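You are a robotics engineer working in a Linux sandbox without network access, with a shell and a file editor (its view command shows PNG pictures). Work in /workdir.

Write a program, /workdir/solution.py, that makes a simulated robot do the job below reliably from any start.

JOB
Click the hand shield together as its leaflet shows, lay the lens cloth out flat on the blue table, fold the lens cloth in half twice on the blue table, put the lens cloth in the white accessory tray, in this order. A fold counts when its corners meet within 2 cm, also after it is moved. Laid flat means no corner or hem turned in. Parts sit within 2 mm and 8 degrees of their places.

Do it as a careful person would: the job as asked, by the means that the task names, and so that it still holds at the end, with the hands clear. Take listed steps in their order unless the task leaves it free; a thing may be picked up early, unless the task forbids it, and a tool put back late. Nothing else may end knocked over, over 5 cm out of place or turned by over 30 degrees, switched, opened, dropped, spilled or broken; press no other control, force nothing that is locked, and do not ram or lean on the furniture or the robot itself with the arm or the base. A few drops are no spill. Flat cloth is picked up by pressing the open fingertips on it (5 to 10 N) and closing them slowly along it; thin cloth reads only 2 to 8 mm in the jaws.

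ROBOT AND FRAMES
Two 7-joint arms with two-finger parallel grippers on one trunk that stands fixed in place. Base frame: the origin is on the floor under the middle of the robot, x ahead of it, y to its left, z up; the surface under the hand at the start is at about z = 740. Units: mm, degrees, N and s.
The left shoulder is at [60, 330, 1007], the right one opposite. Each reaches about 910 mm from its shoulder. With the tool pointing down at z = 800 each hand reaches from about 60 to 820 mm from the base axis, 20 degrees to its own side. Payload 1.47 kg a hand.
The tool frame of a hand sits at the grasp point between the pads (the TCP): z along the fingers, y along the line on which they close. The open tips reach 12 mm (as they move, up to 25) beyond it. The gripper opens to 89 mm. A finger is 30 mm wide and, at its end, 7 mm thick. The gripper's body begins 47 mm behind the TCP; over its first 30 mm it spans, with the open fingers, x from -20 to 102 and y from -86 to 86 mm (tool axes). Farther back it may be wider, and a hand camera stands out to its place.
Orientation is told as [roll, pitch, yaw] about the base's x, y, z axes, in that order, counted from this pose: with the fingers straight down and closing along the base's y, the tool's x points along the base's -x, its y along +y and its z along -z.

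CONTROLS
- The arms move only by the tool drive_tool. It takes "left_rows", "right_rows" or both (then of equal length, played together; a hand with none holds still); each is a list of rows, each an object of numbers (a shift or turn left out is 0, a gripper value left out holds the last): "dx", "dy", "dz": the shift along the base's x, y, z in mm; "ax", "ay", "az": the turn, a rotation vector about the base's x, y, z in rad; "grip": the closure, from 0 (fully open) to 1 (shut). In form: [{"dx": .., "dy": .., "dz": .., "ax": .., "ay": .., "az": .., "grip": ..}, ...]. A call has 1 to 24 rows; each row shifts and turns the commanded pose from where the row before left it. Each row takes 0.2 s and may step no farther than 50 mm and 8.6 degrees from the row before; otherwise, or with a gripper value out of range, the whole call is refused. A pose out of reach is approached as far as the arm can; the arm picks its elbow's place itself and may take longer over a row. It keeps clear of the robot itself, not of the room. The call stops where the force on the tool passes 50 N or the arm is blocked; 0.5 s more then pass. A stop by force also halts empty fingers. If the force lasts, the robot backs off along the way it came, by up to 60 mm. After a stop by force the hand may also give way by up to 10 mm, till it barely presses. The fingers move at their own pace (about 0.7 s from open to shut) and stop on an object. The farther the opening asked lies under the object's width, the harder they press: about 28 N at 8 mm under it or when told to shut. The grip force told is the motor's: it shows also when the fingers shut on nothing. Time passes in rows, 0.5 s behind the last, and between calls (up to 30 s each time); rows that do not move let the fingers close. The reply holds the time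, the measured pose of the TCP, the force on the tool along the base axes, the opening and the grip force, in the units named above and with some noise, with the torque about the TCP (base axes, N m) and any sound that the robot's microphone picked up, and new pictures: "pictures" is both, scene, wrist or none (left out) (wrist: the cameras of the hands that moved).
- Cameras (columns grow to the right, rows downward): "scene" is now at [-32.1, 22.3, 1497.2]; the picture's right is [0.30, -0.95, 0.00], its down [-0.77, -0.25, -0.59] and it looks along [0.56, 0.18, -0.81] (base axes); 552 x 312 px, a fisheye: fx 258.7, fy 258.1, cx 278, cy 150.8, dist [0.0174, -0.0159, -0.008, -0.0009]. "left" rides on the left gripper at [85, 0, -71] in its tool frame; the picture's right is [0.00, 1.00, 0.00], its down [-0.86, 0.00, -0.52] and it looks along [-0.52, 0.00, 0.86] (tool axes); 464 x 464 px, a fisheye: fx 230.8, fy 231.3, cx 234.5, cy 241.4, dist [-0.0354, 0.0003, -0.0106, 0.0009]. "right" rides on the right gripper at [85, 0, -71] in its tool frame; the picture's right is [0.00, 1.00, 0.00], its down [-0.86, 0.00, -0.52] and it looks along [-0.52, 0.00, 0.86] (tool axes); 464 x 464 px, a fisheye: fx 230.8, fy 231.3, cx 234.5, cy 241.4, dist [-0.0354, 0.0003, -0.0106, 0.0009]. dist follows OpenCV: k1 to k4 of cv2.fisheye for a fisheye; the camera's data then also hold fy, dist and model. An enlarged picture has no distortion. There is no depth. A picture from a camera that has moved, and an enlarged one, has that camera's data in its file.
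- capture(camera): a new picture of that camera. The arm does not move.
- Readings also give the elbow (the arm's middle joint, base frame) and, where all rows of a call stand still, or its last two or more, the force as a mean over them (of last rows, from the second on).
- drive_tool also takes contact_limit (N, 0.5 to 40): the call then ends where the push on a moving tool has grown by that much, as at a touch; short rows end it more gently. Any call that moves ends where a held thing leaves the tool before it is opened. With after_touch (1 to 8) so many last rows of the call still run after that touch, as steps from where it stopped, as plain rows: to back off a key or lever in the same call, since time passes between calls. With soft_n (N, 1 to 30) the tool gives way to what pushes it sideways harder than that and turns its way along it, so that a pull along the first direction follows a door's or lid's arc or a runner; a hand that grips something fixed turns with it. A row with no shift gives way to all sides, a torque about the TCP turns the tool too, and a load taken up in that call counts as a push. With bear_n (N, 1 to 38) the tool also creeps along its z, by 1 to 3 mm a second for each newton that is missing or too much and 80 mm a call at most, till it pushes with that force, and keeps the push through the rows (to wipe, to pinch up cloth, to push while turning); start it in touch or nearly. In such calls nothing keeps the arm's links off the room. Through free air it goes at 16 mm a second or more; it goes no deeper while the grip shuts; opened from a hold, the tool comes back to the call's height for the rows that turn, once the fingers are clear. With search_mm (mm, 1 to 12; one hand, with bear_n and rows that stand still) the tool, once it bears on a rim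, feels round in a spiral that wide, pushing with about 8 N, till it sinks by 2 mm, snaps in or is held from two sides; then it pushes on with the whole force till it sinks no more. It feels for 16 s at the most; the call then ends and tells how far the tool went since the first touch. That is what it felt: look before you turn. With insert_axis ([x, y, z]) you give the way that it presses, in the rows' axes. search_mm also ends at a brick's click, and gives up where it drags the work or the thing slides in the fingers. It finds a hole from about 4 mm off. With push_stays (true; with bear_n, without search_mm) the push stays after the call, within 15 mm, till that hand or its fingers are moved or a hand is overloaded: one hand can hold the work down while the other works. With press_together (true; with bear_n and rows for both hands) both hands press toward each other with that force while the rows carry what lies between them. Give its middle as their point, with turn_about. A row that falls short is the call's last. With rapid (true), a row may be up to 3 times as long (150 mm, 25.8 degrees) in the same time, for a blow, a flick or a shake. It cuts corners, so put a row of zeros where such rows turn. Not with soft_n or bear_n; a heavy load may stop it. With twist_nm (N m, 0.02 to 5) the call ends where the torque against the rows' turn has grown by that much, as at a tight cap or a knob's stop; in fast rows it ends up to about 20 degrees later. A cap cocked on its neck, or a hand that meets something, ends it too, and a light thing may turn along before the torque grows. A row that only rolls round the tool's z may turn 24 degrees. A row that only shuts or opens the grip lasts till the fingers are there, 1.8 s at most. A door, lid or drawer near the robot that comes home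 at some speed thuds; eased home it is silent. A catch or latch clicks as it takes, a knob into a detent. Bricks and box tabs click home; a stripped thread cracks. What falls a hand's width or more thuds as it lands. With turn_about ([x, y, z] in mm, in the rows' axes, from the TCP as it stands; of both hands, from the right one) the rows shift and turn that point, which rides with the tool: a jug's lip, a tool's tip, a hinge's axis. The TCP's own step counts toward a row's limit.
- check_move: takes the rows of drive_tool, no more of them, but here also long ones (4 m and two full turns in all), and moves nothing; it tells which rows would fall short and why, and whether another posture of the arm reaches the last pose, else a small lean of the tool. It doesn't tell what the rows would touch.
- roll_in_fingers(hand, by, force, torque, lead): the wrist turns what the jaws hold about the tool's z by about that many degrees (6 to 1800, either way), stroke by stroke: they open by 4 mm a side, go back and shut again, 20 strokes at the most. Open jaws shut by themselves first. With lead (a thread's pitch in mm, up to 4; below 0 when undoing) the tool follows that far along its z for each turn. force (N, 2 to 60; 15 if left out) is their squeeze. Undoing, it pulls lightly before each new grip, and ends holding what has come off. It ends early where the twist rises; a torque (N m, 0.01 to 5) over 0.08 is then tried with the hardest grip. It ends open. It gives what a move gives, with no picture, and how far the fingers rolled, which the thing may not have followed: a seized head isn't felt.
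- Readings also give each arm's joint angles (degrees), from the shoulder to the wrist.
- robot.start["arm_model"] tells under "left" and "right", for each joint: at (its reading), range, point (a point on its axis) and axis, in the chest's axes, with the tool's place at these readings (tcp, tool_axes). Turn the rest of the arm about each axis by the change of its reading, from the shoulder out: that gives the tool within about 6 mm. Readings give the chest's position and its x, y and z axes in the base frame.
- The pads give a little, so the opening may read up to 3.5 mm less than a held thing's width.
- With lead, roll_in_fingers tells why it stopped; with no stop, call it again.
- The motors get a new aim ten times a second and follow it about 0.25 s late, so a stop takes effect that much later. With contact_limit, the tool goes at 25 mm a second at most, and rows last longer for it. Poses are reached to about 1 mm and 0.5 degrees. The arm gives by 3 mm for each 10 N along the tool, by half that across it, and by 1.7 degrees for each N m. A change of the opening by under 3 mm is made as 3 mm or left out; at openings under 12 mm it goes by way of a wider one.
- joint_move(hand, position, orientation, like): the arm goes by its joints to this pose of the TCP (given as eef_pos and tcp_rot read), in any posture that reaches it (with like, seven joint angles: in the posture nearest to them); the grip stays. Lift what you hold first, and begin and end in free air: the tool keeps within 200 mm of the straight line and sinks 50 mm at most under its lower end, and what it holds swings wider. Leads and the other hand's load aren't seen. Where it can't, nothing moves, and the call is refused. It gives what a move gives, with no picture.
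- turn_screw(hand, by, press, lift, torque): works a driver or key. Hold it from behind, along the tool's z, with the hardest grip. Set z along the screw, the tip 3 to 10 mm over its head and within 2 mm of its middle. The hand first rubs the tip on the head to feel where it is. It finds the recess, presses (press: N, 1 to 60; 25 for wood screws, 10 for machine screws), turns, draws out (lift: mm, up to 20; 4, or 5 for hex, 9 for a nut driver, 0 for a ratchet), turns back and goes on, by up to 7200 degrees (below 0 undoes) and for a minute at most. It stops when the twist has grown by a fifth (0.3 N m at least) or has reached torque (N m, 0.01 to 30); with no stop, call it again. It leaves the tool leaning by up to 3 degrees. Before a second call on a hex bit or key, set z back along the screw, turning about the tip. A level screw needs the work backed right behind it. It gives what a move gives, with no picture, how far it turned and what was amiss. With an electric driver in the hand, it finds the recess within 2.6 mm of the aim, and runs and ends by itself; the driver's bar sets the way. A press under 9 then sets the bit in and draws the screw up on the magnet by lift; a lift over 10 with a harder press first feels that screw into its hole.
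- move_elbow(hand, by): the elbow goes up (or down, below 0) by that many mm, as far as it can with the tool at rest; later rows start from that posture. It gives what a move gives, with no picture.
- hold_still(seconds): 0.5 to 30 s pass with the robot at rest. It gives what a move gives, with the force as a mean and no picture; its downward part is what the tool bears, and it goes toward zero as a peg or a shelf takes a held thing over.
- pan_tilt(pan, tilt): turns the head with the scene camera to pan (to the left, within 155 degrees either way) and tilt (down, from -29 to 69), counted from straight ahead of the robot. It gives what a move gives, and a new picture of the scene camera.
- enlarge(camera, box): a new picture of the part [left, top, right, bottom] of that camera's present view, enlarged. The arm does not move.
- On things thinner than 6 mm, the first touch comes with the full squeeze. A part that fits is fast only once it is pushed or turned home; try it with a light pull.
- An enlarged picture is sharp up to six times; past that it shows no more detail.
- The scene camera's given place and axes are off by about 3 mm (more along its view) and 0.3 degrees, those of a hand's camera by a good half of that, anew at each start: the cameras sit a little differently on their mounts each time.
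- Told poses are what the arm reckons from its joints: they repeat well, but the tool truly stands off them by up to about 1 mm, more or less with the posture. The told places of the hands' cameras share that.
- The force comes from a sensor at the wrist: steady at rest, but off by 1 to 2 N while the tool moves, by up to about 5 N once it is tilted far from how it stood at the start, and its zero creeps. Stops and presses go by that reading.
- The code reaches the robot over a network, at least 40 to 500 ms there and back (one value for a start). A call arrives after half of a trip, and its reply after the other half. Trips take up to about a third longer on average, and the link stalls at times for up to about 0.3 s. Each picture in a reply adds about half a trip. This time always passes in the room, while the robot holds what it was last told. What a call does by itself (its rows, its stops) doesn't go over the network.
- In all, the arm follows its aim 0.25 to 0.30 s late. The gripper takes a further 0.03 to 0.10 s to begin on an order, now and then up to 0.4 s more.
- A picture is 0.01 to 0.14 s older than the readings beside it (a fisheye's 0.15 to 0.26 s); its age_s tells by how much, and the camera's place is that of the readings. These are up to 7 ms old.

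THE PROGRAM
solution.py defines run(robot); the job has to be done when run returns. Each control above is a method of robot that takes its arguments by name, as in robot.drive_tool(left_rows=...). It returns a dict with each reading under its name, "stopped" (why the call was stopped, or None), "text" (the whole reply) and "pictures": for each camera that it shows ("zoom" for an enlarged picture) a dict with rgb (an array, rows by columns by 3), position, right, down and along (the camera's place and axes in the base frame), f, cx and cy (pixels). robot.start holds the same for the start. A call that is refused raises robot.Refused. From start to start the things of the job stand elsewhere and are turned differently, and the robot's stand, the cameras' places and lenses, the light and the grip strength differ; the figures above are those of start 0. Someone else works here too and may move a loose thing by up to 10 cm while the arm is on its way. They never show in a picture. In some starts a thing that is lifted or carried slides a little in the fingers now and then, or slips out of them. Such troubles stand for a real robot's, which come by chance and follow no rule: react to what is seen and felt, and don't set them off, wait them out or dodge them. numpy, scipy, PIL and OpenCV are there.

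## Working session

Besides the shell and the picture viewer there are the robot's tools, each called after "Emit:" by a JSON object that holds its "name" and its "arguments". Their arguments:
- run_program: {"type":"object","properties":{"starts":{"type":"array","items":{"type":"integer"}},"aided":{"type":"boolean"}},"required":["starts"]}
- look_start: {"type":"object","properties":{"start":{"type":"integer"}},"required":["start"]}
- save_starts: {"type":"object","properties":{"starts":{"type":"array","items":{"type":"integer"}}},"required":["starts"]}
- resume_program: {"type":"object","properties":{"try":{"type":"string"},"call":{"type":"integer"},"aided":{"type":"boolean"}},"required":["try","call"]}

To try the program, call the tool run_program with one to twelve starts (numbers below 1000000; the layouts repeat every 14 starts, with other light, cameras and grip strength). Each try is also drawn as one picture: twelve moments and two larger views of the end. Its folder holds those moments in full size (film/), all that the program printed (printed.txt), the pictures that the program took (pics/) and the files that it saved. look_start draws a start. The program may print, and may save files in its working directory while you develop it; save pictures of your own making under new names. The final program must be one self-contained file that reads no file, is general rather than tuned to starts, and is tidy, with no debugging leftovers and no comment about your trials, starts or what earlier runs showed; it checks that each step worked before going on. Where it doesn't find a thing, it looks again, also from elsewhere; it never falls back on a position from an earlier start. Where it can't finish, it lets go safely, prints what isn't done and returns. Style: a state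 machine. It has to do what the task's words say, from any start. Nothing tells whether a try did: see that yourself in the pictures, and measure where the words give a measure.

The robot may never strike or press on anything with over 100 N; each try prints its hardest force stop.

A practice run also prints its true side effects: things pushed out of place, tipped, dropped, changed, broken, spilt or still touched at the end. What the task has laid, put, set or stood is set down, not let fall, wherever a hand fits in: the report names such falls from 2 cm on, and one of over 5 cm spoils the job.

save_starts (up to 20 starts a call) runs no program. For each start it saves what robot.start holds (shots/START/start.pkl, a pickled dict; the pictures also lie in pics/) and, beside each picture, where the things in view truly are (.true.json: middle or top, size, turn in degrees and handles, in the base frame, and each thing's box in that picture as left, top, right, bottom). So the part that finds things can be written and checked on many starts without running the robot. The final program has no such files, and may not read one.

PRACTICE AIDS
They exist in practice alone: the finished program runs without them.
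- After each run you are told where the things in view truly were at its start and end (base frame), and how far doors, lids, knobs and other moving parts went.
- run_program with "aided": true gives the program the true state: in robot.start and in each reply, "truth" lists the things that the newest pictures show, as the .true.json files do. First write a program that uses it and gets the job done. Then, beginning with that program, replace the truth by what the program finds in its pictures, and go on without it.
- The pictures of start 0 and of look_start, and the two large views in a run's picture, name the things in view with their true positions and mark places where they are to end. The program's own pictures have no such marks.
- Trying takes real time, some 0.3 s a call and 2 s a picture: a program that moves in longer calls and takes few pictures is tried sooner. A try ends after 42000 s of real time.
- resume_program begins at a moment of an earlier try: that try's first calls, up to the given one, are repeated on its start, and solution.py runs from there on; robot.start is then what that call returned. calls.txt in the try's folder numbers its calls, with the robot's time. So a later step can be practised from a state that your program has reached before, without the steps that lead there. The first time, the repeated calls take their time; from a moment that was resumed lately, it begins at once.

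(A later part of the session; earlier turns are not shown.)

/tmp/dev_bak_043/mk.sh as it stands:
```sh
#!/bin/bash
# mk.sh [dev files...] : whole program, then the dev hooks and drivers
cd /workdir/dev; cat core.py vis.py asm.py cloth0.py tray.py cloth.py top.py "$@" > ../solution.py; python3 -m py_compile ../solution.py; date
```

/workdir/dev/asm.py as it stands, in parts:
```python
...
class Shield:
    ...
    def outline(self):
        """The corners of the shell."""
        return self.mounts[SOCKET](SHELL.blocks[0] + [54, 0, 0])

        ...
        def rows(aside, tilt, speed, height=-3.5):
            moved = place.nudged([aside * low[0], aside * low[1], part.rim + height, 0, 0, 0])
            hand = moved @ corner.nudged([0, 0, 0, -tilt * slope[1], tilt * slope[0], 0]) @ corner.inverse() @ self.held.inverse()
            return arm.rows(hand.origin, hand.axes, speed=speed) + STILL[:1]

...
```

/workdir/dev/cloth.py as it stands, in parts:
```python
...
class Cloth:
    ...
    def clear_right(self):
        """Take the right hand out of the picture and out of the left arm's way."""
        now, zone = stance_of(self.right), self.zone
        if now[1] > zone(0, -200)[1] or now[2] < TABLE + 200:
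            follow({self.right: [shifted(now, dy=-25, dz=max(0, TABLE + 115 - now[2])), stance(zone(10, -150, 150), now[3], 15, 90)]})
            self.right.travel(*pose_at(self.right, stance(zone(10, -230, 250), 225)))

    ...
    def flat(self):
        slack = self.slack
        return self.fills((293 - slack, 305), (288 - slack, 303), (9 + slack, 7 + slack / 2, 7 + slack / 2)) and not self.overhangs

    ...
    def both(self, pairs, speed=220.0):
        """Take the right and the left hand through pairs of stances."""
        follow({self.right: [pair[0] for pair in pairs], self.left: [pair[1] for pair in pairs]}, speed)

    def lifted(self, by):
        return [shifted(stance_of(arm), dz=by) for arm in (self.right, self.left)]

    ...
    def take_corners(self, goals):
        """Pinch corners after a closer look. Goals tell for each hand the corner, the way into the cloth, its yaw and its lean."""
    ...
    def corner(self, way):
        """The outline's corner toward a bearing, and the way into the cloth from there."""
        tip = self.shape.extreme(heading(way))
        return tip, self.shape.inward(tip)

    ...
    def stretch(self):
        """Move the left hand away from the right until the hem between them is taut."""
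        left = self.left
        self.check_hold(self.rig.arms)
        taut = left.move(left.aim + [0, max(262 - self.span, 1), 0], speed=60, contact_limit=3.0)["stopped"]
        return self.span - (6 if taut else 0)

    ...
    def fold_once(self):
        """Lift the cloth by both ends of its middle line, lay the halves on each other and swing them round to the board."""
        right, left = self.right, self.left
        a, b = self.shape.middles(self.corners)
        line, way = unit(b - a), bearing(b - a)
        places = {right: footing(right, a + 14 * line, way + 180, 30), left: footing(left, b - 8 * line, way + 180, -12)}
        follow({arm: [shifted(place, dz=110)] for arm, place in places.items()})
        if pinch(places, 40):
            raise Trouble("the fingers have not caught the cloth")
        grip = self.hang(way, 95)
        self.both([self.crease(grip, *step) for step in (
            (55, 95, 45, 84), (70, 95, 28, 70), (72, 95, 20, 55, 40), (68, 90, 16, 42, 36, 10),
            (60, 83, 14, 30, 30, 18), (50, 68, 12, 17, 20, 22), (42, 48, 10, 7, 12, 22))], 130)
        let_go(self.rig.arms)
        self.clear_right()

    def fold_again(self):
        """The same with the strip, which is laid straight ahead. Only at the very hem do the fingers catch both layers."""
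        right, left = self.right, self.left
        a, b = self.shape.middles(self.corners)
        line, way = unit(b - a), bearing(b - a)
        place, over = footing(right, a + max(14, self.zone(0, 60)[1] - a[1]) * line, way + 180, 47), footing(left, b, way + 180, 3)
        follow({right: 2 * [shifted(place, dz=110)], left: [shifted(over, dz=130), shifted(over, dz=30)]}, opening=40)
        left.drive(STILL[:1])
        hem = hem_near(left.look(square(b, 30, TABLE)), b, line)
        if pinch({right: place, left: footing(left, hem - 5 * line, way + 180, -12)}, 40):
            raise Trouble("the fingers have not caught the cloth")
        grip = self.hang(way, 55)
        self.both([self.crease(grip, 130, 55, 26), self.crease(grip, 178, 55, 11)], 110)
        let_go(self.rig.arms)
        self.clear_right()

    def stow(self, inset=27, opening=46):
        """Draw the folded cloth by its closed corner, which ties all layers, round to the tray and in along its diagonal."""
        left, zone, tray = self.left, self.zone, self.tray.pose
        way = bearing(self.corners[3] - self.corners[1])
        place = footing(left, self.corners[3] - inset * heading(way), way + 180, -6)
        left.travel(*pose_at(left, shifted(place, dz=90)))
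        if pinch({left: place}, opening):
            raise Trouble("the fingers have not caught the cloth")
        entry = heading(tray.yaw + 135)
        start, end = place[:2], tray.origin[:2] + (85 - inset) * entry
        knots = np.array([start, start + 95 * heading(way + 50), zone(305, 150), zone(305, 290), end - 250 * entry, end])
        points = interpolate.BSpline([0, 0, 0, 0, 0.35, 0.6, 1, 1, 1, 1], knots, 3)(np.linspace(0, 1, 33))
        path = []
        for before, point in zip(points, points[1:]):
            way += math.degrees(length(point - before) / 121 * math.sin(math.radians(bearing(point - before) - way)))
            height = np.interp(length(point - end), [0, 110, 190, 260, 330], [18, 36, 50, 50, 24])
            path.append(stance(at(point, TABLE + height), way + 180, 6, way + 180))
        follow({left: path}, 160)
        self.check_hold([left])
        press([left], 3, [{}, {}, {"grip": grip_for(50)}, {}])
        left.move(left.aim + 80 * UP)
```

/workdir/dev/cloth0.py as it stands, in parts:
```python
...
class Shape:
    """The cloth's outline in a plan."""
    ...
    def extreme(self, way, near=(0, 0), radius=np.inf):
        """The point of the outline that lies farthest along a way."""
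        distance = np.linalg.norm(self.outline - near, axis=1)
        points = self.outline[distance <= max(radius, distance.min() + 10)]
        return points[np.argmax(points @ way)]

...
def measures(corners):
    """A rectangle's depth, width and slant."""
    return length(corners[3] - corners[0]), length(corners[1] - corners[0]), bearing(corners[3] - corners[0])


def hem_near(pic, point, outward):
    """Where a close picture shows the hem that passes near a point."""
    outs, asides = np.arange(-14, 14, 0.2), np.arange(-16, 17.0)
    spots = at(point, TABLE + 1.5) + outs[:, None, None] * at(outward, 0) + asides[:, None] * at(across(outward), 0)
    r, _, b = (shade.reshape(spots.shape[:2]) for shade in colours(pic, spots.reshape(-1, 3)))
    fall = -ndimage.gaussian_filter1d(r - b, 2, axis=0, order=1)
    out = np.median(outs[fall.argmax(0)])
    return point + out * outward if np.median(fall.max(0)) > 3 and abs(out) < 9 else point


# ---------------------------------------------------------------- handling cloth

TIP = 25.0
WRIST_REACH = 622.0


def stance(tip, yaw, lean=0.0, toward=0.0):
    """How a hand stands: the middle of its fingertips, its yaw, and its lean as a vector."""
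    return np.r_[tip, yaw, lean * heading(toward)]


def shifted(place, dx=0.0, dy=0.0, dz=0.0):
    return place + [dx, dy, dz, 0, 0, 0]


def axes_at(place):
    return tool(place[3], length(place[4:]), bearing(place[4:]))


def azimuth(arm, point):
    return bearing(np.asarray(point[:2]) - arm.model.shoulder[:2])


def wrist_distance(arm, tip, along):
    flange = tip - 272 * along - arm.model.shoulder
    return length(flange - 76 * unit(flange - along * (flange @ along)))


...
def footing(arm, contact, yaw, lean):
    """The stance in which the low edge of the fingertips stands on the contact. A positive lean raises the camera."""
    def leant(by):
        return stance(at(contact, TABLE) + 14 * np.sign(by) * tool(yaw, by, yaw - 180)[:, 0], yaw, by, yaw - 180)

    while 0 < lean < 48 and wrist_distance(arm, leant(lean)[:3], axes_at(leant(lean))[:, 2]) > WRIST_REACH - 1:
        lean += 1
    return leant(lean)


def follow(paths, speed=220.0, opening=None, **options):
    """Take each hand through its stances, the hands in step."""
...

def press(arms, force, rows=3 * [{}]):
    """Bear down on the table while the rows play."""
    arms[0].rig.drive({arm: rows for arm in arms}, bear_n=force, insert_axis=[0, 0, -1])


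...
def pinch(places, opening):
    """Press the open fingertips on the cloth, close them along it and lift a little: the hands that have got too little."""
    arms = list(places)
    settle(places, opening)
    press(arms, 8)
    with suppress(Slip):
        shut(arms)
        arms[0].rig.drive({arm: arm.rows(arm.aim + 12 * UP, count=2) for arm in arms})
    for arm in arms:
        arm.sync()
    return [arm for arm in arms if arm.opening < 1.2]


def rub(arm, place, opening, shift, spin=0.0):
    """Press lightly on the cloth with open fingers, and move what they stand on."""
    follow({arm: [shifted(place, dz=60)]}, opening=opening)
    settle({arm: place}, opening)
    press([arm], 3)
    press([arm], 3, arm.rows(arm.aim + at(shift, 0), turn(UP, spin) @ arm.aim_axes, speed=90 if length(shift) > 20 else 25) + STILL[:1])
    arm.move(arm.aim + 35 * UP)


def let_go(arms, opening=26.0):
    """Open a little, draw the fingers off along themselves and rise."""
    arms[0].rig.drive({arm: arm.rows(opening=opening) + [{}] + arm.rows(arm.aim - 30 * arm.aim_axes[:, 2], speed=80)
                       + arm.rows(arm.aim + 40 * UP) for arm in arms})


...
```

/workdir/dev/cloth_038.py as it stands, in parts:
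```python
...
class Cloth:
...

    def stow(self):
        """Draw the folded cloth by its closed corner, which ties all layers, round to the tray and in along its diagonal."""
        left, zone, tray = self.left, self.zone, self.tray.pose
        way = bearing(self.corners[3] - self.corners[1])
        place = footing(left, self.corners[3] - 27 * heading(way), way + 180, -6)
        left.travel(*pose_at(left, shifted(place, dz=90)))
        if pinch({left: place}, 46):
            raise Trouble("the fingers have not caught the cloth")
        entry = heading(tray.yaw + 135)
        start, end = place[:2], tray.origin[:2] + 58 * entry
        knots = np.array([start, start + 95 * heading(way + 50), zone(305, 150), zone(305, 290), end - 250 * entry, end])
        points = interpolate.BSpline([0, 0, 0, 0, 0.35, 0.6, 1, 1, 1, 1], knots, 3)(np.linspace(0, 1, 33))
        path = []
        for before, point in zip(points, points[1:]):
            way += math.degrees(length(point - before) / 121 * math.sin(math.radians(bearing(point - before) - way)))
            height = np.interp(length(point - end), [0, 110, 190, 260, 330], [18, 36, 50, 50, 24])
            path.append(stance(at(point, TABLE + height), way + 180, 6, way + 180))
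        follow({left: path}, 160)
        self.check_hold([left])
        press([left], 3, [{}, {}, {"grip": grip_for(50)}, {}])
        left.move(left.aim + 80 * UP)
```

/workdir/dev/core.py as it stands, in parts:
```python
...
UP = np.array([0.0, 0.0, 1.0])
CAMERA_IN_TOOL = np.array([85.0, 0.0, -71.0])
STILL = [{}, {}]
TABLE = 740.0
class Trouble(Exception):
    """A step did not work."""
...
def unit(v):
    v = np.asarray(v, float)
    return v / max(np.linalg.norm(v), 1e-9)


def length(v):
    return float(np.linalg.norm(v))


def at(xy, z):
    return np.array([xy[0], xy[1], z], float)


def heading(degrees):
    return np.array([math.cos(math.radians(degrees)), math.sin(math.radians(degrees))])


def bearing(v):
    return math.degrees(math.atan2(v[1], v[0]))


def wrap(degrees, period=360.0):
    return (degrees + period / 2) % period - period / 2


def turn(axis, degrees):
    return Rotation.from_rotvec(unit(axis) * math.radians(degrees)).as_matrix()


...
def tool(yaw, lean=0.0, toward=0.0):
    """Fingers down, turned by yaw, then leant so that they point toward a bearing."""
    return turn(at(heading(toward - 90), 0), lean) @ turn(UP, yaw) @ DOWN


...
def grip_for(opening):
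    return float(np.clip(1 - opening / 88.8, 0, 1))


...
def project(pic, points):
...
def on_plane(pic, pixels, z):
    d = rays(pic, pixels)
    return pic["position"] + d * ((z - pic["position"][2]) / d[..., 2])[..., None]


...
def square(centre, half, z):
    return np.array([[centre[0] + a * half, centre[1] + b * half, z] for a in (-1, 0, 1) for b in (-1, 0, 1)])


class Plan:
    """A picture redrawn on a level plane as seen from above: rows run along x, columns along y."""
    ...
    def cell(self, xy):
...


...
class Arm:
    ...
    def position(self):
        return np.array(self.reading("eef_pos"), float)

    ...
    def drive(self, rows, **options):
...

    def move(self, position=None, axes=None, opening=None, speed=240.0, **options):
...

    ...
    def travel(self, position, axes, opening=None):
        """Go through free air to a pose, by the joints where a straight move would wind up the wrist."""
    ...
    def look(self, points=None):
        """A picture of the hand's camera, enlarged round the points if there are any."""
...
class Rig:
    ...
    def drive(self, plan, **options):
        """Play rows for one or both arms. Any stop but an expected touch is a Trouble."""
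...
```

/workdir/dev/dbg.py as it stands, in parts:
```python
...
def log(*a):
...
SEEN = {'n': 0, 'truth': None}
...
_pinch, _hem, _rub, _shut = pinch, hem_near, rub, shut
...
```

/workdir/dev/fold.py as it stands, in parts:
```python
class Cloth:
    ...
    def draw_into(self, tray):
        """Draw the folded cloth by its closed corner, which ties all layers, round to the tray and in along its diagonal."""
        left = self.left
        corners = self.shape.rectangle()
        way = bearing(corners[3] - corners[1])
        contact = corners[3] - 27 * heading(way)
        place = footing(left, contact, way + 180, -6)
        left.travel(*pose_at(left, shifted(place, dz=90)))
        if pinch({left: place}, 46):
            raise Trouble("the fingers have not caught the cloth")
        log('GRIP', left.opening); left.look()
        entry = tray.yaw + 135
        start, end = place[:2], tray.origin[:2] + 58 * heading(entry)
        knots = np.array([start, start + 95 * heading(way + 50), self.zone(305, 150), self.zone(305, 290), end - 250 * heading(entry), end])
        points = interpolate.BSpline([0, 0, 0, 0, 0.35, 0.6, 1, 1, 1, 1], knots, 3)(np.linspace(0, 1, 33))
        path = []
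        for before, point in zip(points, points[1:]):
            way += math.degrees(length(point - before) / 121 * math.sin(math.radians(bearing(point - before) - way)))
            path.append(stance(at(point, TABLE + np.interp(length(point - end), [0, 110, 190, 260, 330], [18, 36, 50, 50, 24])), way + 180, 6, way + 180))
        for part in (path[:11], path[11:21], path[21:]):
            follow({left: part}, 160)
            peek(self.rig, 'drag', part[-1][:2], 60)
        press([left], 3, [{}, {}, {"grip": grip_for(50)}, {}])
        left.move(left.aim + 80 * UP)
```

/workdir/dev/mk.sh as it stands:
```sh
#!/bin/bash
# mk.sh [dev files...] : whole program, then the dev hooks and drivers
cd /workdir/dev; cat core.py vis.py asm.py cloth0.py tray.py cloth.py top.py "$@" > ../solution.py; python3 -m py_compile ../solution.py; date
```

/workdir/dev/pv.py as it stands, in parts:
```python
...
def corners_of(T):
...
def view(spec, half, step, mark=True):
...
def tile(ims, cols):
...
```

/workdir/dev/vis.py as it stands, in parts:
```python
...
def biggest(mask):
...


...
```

View /workdir/pics/m.png

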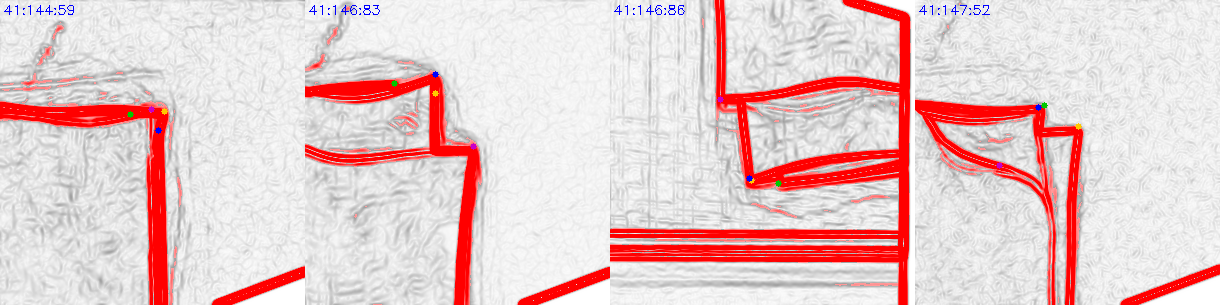

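```bash
cd /workdir/dev && python3 - <<'EOF'
import re
s = open('cloth0.py').read()

s = s.replace('''    return point + out * outward if np.median(fall.max(0)) > 3 and abs(out) < 9 else point
''', '''    return point + out * outward if np.median(fall.max(0)) > 3 and abs(out) < 9 else point


def layer_corners(shape, outward):
    """The corners that a close plan shows of the folded cloth: the top layer's, then those that stick out under it."""
    plan, tip = shape.plan, shape.extreme(outward)
    sigma, millimetre = 0.45 / plan.step, round(1 / plan.step)
    xx, yy, xy = (ndimage.gaussian_filter(plan.rgb.astype(np.float32), (sigma, sigma, 0), order=order)
                  for order in ((2, 0, 0), (0, 2, 0), (1, 1, 0)))
    lines = (np.abs(xx + yy) / 2 + np.hypot((xx - yy) / 2, xy)).sum(2)
    plain = ndimage.binary_opening(shape.mask & (lines < 2.6 * np.median(lines[shape.mask])), iterations=millimetre)
    top = biggest(plain)
    spots = np.column_stack([plan.x[top], plan.y[top]])
    corners = [spots[np.argmax(spots @ outward)] + 2 * outward]
    out = shape.outline @ outward
    peaks = (out == ndimage.maximum_filter1d(out, 6 * millimetre + 1, mode="wrap")) & (np.linalg.norm(shape.outline - tip, axis=1) < 36)
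    for point in shape.outline[peaks]:
        if all(length(point - corner) > 4 for corner in corners):
            corners.append(point)
    return np.array(corners)


def scatter(points):
    return max(length(a - b) for a in points for b in points)
''')

s = s.replace('''    def leant(by):
        return stance(at(contact, TABLE) + 14 * np.sign(by) * tool(yaw, by, yaw - 180)[:, 0], yaw, by, yaw - 180)

    while 0 < lean < 48 and wrist_distance(arm, leant(lean)[:3], axes_at(leant(lean))[:, 2]) > WRIST_REACH - 1:
        lean += 1
    return leant(lean)
''', '''    ways = [(yaw, lean)]
    if lean > 0:  # for more reach, it leans farther and then turns outward
        swing = np.clip(wrap(azimuth(arm, contact) + 180 - yaw), -15, 15)
        ways += [(yaw, more) for more in range(lean + 1, 49)] + [(yaw + share * swing, 48) for share in np.linspace(0, 1, 16)]
    for yaw, lean in ways:
        place = stance(at(contact, TABLE) + 14 * np.sign(lean) * tool(yaw, lean, yaw - 180)[:, 0], yaw, lean, yaw - 180)
        if wrist_distance(arm, place[:3], axes_at(place)[:, 2]) <= WRIST_REACH - 1:
            break
    return place
''')

s = s.replace('''def press(arms, force, rows=3 * [{}]):
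    """Bear down on the table while the rows play."""
    arms[0].rig.drive({arm: rows for arm in arms}, bear_n=force, insert_axis=[0, 0, -1])
''', '''def press(plan, force):
    """Bear down on the table while the rows play."""
    next(iter(plan)).rig.drive(plan, bear_n=force, insert_axis=[0, 0, -1])


def press_evenly(arms, force):
    """Bear down with open fingers, and tilt each hand until its two fingertips share the load."""
    unloaded = {arm: (arm.force, arm.torque) for arm in arms}
    press({arm: 3 * [{}] for arm in arms}, force)
    for _ in range(2):
        plan = {}
        for arm, (no_force, no_torque) in unloaded.items():
            load, side = arm.force - no_force, unit(at(arm.axes[:, 1], 0))
            axis = np.cross(UP, side)
            off_centre = ((TABLE - arm.position[2]) * (load @ side) - (arm.torque - no_torque) @ axis) / max(load[2], 4)
            if abs(off_centre) > 3:
                plan[arm] = arm.rows(axes=turn(axis, np.clip(-off_centre / 30, -1, 1)) @ arm.aim_axes) + 3 * [{}]
        if plan:
            press({arm: plan.get(arm, []) for arm in arms}, force)
''')
s = s.replace("    press(arms, 8)\n    with suppress", "    press_evenly(arms, 8)\n    with suppress")
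s = s.replace('''def rub(arm, place, opening, shift, spin=0.0):
    """Press lightly on the cloth with open fingers, and move what they stand on."""''', '''def rub(arm, place, opening, shift, spin=0.0, force=3.0):
    """Press lightly on the cloth, and move what the fingers stand on."""''')
s = s.replace('''    press([arm], 3)
    press([arm], 3, arm.rows(arm.aim + at(shift, 0), turn(UP, spin) @ arm.aim_axes, speed=90 if length(shift) > 20 else 25) + STILL[:1])
''', '''    press({arm: 3 * [{}]}, force)
    press({arm: arm.rows(arm.aim + at(shift, 0), turn(UP, spin) @ arm.aim_axes, speed=90 if length(shift) > 20 else 25) + [{}]}, force)
''')
open('cloth0.py', 'w').write(s)

s = open('cloth.py').read()
s = s.replace("def stow(self, inset=27, opening=46):", "def stow(self):")
s = s.replace("self.corners[3] - inset * heading(way)", "self.corners[3] - 27 * heading(way)").replace("pinch({left: place}, opening):\n            raise Trouble(\"the fingers have not caught the cloth\")\n        entry", "pinch({left: place}, 46):\n            raise Trouble(\"the fingers have not caught the cloth\")\n        entry").replace("(85 - inset) * entry", "58 * entry")
s = s.replace('press([left], 3, [{}, {}, {"grip": grip_for(50)}, {}])', 'press({left: [{}, {}, {"grip": grip_for(50)}, {}]}, 3)')
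s = s.replace('''            (60, 83, 14, 30, 30, 18), (50, 68, 12, 17, 20, 22), (42, 48, 10, 7, 12, 22))], 130)''', '''            (66, 83, 14, 30, 30, 18), (66, 70, 12, 17, 20, 22), (56, 60, 11, 10, 15, 22), (44, 48, 10, 7, 12, 22))], 130)''')
s = s.replace('''    def fold_again(self):
''', '''    def refold(self):
        """Lift the strip by the ends of its crease, so that its halves hang out smooth, and lay it down as before."""
        def hold(u, v, height, way, lean=22):
            near = self.zone(u, v, height)
            return (stance(near, self.outward + 168 + way / 3, min(lean, np.interp(self.zone.origin[0], [325, 365], [45, 27])), self.outward),
                    stance(near + at(span * heading(way), 0), 128 + way, 8, way - 52))

        slant = measures(self.corners)[2]
        self.take_corners({self.right: (*self.corner(slant - 135), 170 + self.outward, 20), self.left: (*self.corner(slant - 45), 135, 12)})
        span = self.span - 8
        self.both([self.lifted(120), hold(40, 60, 175, 45, 35), hold(-48, 87, 170, 90, 45)], 170)
        span = self.stretch()
        self.both([hold(-48, 87, 85, 90, 42), hold(15, 87, 68, 90, 35)], 110)
        self.both([hold(*step) for step in ((55, 87, 48, 84), (70, 87, 32, 70), (72, 87, 25, 55), (68, 82, 22, 42), (66, 75, 20, 30),
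                                            (66, 62, 18, 17), (56, 52, 16, 10), (44, 42, 15, 7))], 130)
        let_go(self.rig.arms)
        self.clear_right()

    def fold_again(self):
''')
s = s.replace('''    def stow(self):
''', '''    def open_corners(self, way, floor):
        """Where the layers of the folded cloth end at its open corner, which points along this bearing."""
        outward, axes = heading(way), tool(270 if way > 0 else 180)
        tip = self.shape.extreme(outward)
        self.left.travel(at(tip + 70 * outward, floor + 150) - axes @ CAMERA_IN_TOOL, axes, 0)
        centre = tip - 22 * outward
        plan = Plan(self.left.look(square(centre, 36, floor)), centre, 34, floor + 3, 0.3)
        return layer_corners(Shape(plan, glare=2), outward)

    def smooth(self, corners, way, floor, force=3.0):
        """Push the top layer's corner toward the others, and stroke it flat."""
        left, outward = self.left, heading(way)
        goal = corners[1:].mean(0)
        rub(left, stance(at(corners[0] - 28 * outward, floor + 4), 225), 0, goal - corners[0], force=force)
        follow({left: [stance(at(goal - out * outward, floor + 8), 225) for out in (40, 6)]}, 100)
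        press({left: STILL}, 3)
        left.move(left.aim + 50 * UP)

    def stow(self):
''')
open('cloth.py', 'w').write(s)

s = open('dbg.py').read()
s = s.replace('''def rub(arm, place, opening, shift, spin=0.0):
    log('  rub', np.round(place[:2] - SEEN['o']), np.round(shift), round(spin)); return _rub(arm, place, opening, shift, spin)''', '''def rub(arm, place, opening, shift, spin=0.0, force=3.0):
    log('  rub', np.round(place[:2] - SEEN['o']), np.round(shift), round(spin), force); return _rub(arm, place, opening, shift, spin, force)
_press, _evenly = press, press_evenly
def press_evenly(arms, force):
    global press
    air = {a: (a.force, a.torque) for a in arms}; hist = {a: [] for a in arms}
    def spy(plan, force):
        _press(plan, force)
        for a in arms:
            F, side = a.force - air[a][0], unit(at(a.axes[:, 1], 0))
            hist[a].append('%.0f/%.0fN' % (((TABLE - a.position[2]) * (F @ side) - (a.torque - air[a][1]) @ np.cross(UP, side)) / max(F[2], 4), F[2]))
    press = spy
    try: _evenly(arms, force)
    finally: press = _press
    log('  even', *[a.name[0] + ' ' + ' '.join(h) for a, h in hist.items()])''')
open('dbg.py', 'w').write(s)
EOF
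grep -n 'press(' *.py | grep -E '^(core|vis|asm|cloth0|cloth|tray|top)\.py'; grep -n -A8 'def biggest' vis.py; ./mk.sh
cat > v50.py <<'EOF'
# corner finder check: v50.py cols run:start:pic:way[:floor]
import sys
from pv import *
ims=[]
for spec in sys.argv[2:]:
    p=spec.split(':'); way=float(p[3]); floor=TABLE+(float(p[4]) if len(p)>4 else 0)
    pic,pos,axes,op,T,o,f=load(':'.join(p[:3])); K=corners_of(T)
    c=on_plane(pic, np.array(pic['rgb'].shape[1::-1]) / 2, floor)[:2]
    P=Plan(pic,c,34,floor+3,0.3); im=P.rgb.copy()
    try:
        sh=Shape(P,glare=2); C=layer_corners(sh,heading(way))
        cv2.polylines(im,[P.cell(sh.outline).astype(np.int32)],True,(255,255,255),1)
        for i,k in enumerate(C): cv2.drawMarker(im,tuple(map(int,P.cell(k))),(0,0,0) if i==0 else (255,0,0),cv2.MARKER_CROSS,11,1)
        txt='%.0f'%scatter(C)
    except Trouble as e: txt=str(e)
    if K is not None:
        txt+=' true %.0f'%scatter(K)
        for i, k in enumerate(K):
            q = P.cell(on_plane(pic, project(pic, k), floor + 3)).astype(int); cv2.circle(im, tuple(map(int, q)), 2, [(255, 0, 0), (0, 200, 0), (0, 0, 255), (200, 0, 200)][i], -1)
    cv2.putText(im,spec,(3,12),0,0.4,(0,0,0),1); cv2.putText(im,txt,(3,26),0,0.45,(0,0,0),1); ims.append(im); print(spec,txt)
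tile(ims,int(sys.argv[1]))
EOF
cd /workdir && python3 dev/v50.py 4 41:144:59:135 41:146:83:135 41:146:86:-45:3 41:147:52:135; ls runs/04[1-3]*/ | grep -c corner_shot
```

```text
asm.py:337:        self.seated = not part.snaps or self.press()
asm.py:342:    def press(self):
cloth.py:24:            with suppress(Trouble):
cloth.py:31:        with suppress(Trouble):
cloth.py:365:        press({left: STILL}, 3)
cloth.py:387:        press({left: [{}, {}, {"grip": grip_for(50)}, {}]}, 3)
cloth0.py:235:def press(plan, force):
cloth0.py:243:    press({arm: 3 * [{}] for arm in arms}, force)
cloth0.py:253:            press({arm: plan.get(arm, []) for arm in arms}, force)
cloth0.py:280:    with suppress(Slip):
cloth0.py:292:    press({arm: 3 * [{}]}, force)
cloth0.py:293:    press({arm: arm.rows(arm.aim + at(shift, 0), turn(UP, spin) @ arm.aim_axes, speed=90 if length(shift) > 20 else 25) + [{}]}, force)
48:def biggest(mask):
49-    labels, count = ndimage.label(mask)
50-    return labels == 1 + np.bincount(labels.ravel())[1:].argmax() if count else mask
51-
52-
53-def hull(mask):
54-    """The mask with its dents and holes filled."""
55-    points = cv2.findNonZero(mask.astype(np.uint8))
56-    return mask if points is None else cv2.fillConvexPoly(mask.astype(np.uint8), cv2.convexHull(points), 1) > 0
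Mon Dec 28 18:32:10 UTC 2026
41:144:59:135 0 true 9
41:146:83:135 0 true 26
41:146:86:-45:3 22 true 24
41:147:52:135 18 true 25
7
```

View /workdir/pics/m.png

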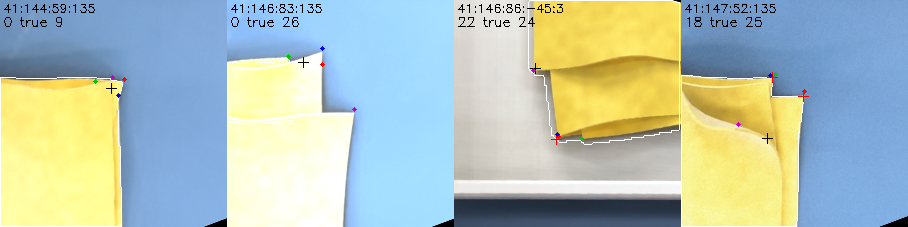

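```bash
cd /workdir/dev && python3 - <<'EOF'
s = open('cloth0.py').read()
a, b = s.index('def layer_corners'), s.index('# ---------------------------------------------------------------- handling cloth')
s = s[:a] + '''class OpenCorner:
    """Where the layers of the folded cloth end at its open corner, from a close view."""

    def __init__(self, shape, outward):
        plan, self.outward = shape.plan, outward
        sigma, millimetre = 0.45 / plan.step, round(1 / plan.step)
        xx, yy, xy = (ndimage.gaussian_filter(plan.rgb.astype(np.float32), (sigma, sigma, 0), order=order)
                      for order in ((2, 0, 0), (0, 2, 0), (1, 1, 0)))
        hems = (np.abs(xx + yy) / 2 + np.hypot((xx - yy) / 2, xy)).sum(2)
        layer = biggest(ndimage.binary_opening(shape.mask & (hems < 2.6 * np.median(hems[shape.mask])), iterations=millimetre))
        if not layer.any():
            raise Trouble("the top layer is not to be made out")
        spots = np.column_stack([plan.x[layer], plan.y[layer]])
        tip = spots[np.argmax(spots @ outward)]
        sides = np.array([heading(bearing(outward) + side) for side in (-45, 45)])
        beyond = ((spots[np.linalg.norm(spots - tip, axis=1) < 30] - tip) @ sides.T).max(0)
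        self.curl = max(0.0, beyond.sum() * math.sqrt(0.5) - 4)
        self.top = tip + 2 * outward + (beyond @ sides if self.curl else 0)
        out = shape.outline @ outward
        peaks = shape.outline[(out == ndimage.maximum_filter1d(out, 6 * millimetre + 1, mode="wrap")) & (out > out.max() - 24)]
        self.lower = [peak for peak in peaks if 5 < length(peak - self.top) < 45]

    @property
    def scatter(self):
        """How far apart the corners lie."""
        corners = [self.top - 2.5 * self.curl * self.outward, *(self.lower or [self.top])]
        return max(length(a - b) for a in corners for b in corners)

    @property
    def shortfall(self):
        """The way from the top layer's corner to the others."""
        return np.mean(self.lower or [self.top], 0) - self.top


''' + s[b:]
open('cloth0.py', 'w').write(s)
s = open('cloth.py').read()
a, b = s.index('    def open_corners'), s.index('    def stow(self)')
s = s[:a] + '''    def open_corner(self, in_tray):
        """Look closely at the corner of the folded cloth where its own four corners meet."""
        floor, (near, far) = TABLE + 3 * in_tray, self.corners[[1, 3]]
        outward, axes = (unit(far - near), tool(180)) if in_tray else (unit(near - far), tool(270))
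        tip = self.shape.extreme(outward)
        self.left.travel(at(tip + 70 * outward, floor + 150) - axes @ CAMERA_IN_TOOL, axes, 0)
        centre = tip - 20 * outward
        plan = Plan(self.left.look(square(centre, 34, floor)), centre, 34, floor + 3, 0.3)
        return OpenCorner(Shape(plan, glare=0.5 if in_tray else 20), outward)

    def smooth(self, corner, in_tray, force=3.0):
        """Push the top layer's corner toward the others, and stroke it flat."""
        left, floor = self.left, TABLE + 3 * in_tray
        if length(corner.shortfall) > 7:
            rub(left, stance(at(corner.top - 30 * corner.outward, floor + 4), 225), 0, corner.shortfall, force=force)
        goal = corner.top + corner.shortfall
        follow({left: [stance(at(goal - out * corner.outward, floor + height), 225) for out, height in ((45, 30), (45, 7), (6, 7))]}, 100)
        press({left: STILL}, 3)
        left.move(left.aim + 50 * UP)

''' + s[b:]
open('cloth.py', 'w').write(s)
s = open('v50.py').read()
s = s.replace("sh=Shape(P,glare=2); C=layer_corners(sh,heading(way))", "sh=Shape(P,glare=20 if way>0 else 0.5); O=OpenCorner(sh,heading(way)); C=[O.top]+O.lower")
s = s.replace("txt='%.0f'%scatter(C)", "txt='%.0f curl %.0f'%(O.scatter,O.curl)").replace("%scatter(K)", "%max(length(a-b) for a in K for b in K)")
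open('v50.py', 'w').write(s)
EOF
./mk.sh; cd /workdir && python3 dev/v50.py 4 41:144:59:135 41:146:83:135 41:146:86:-45:3 41:147:52:135
```

```text
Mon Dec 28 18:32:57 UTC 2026
41:144:59:135 0 curl 0 true 9
41:146:83:135 21 curl 0 true 26
41:146:86:-45:3 21 curl 0 true 24
41:147:52:135 23 curl 7 true 25
```

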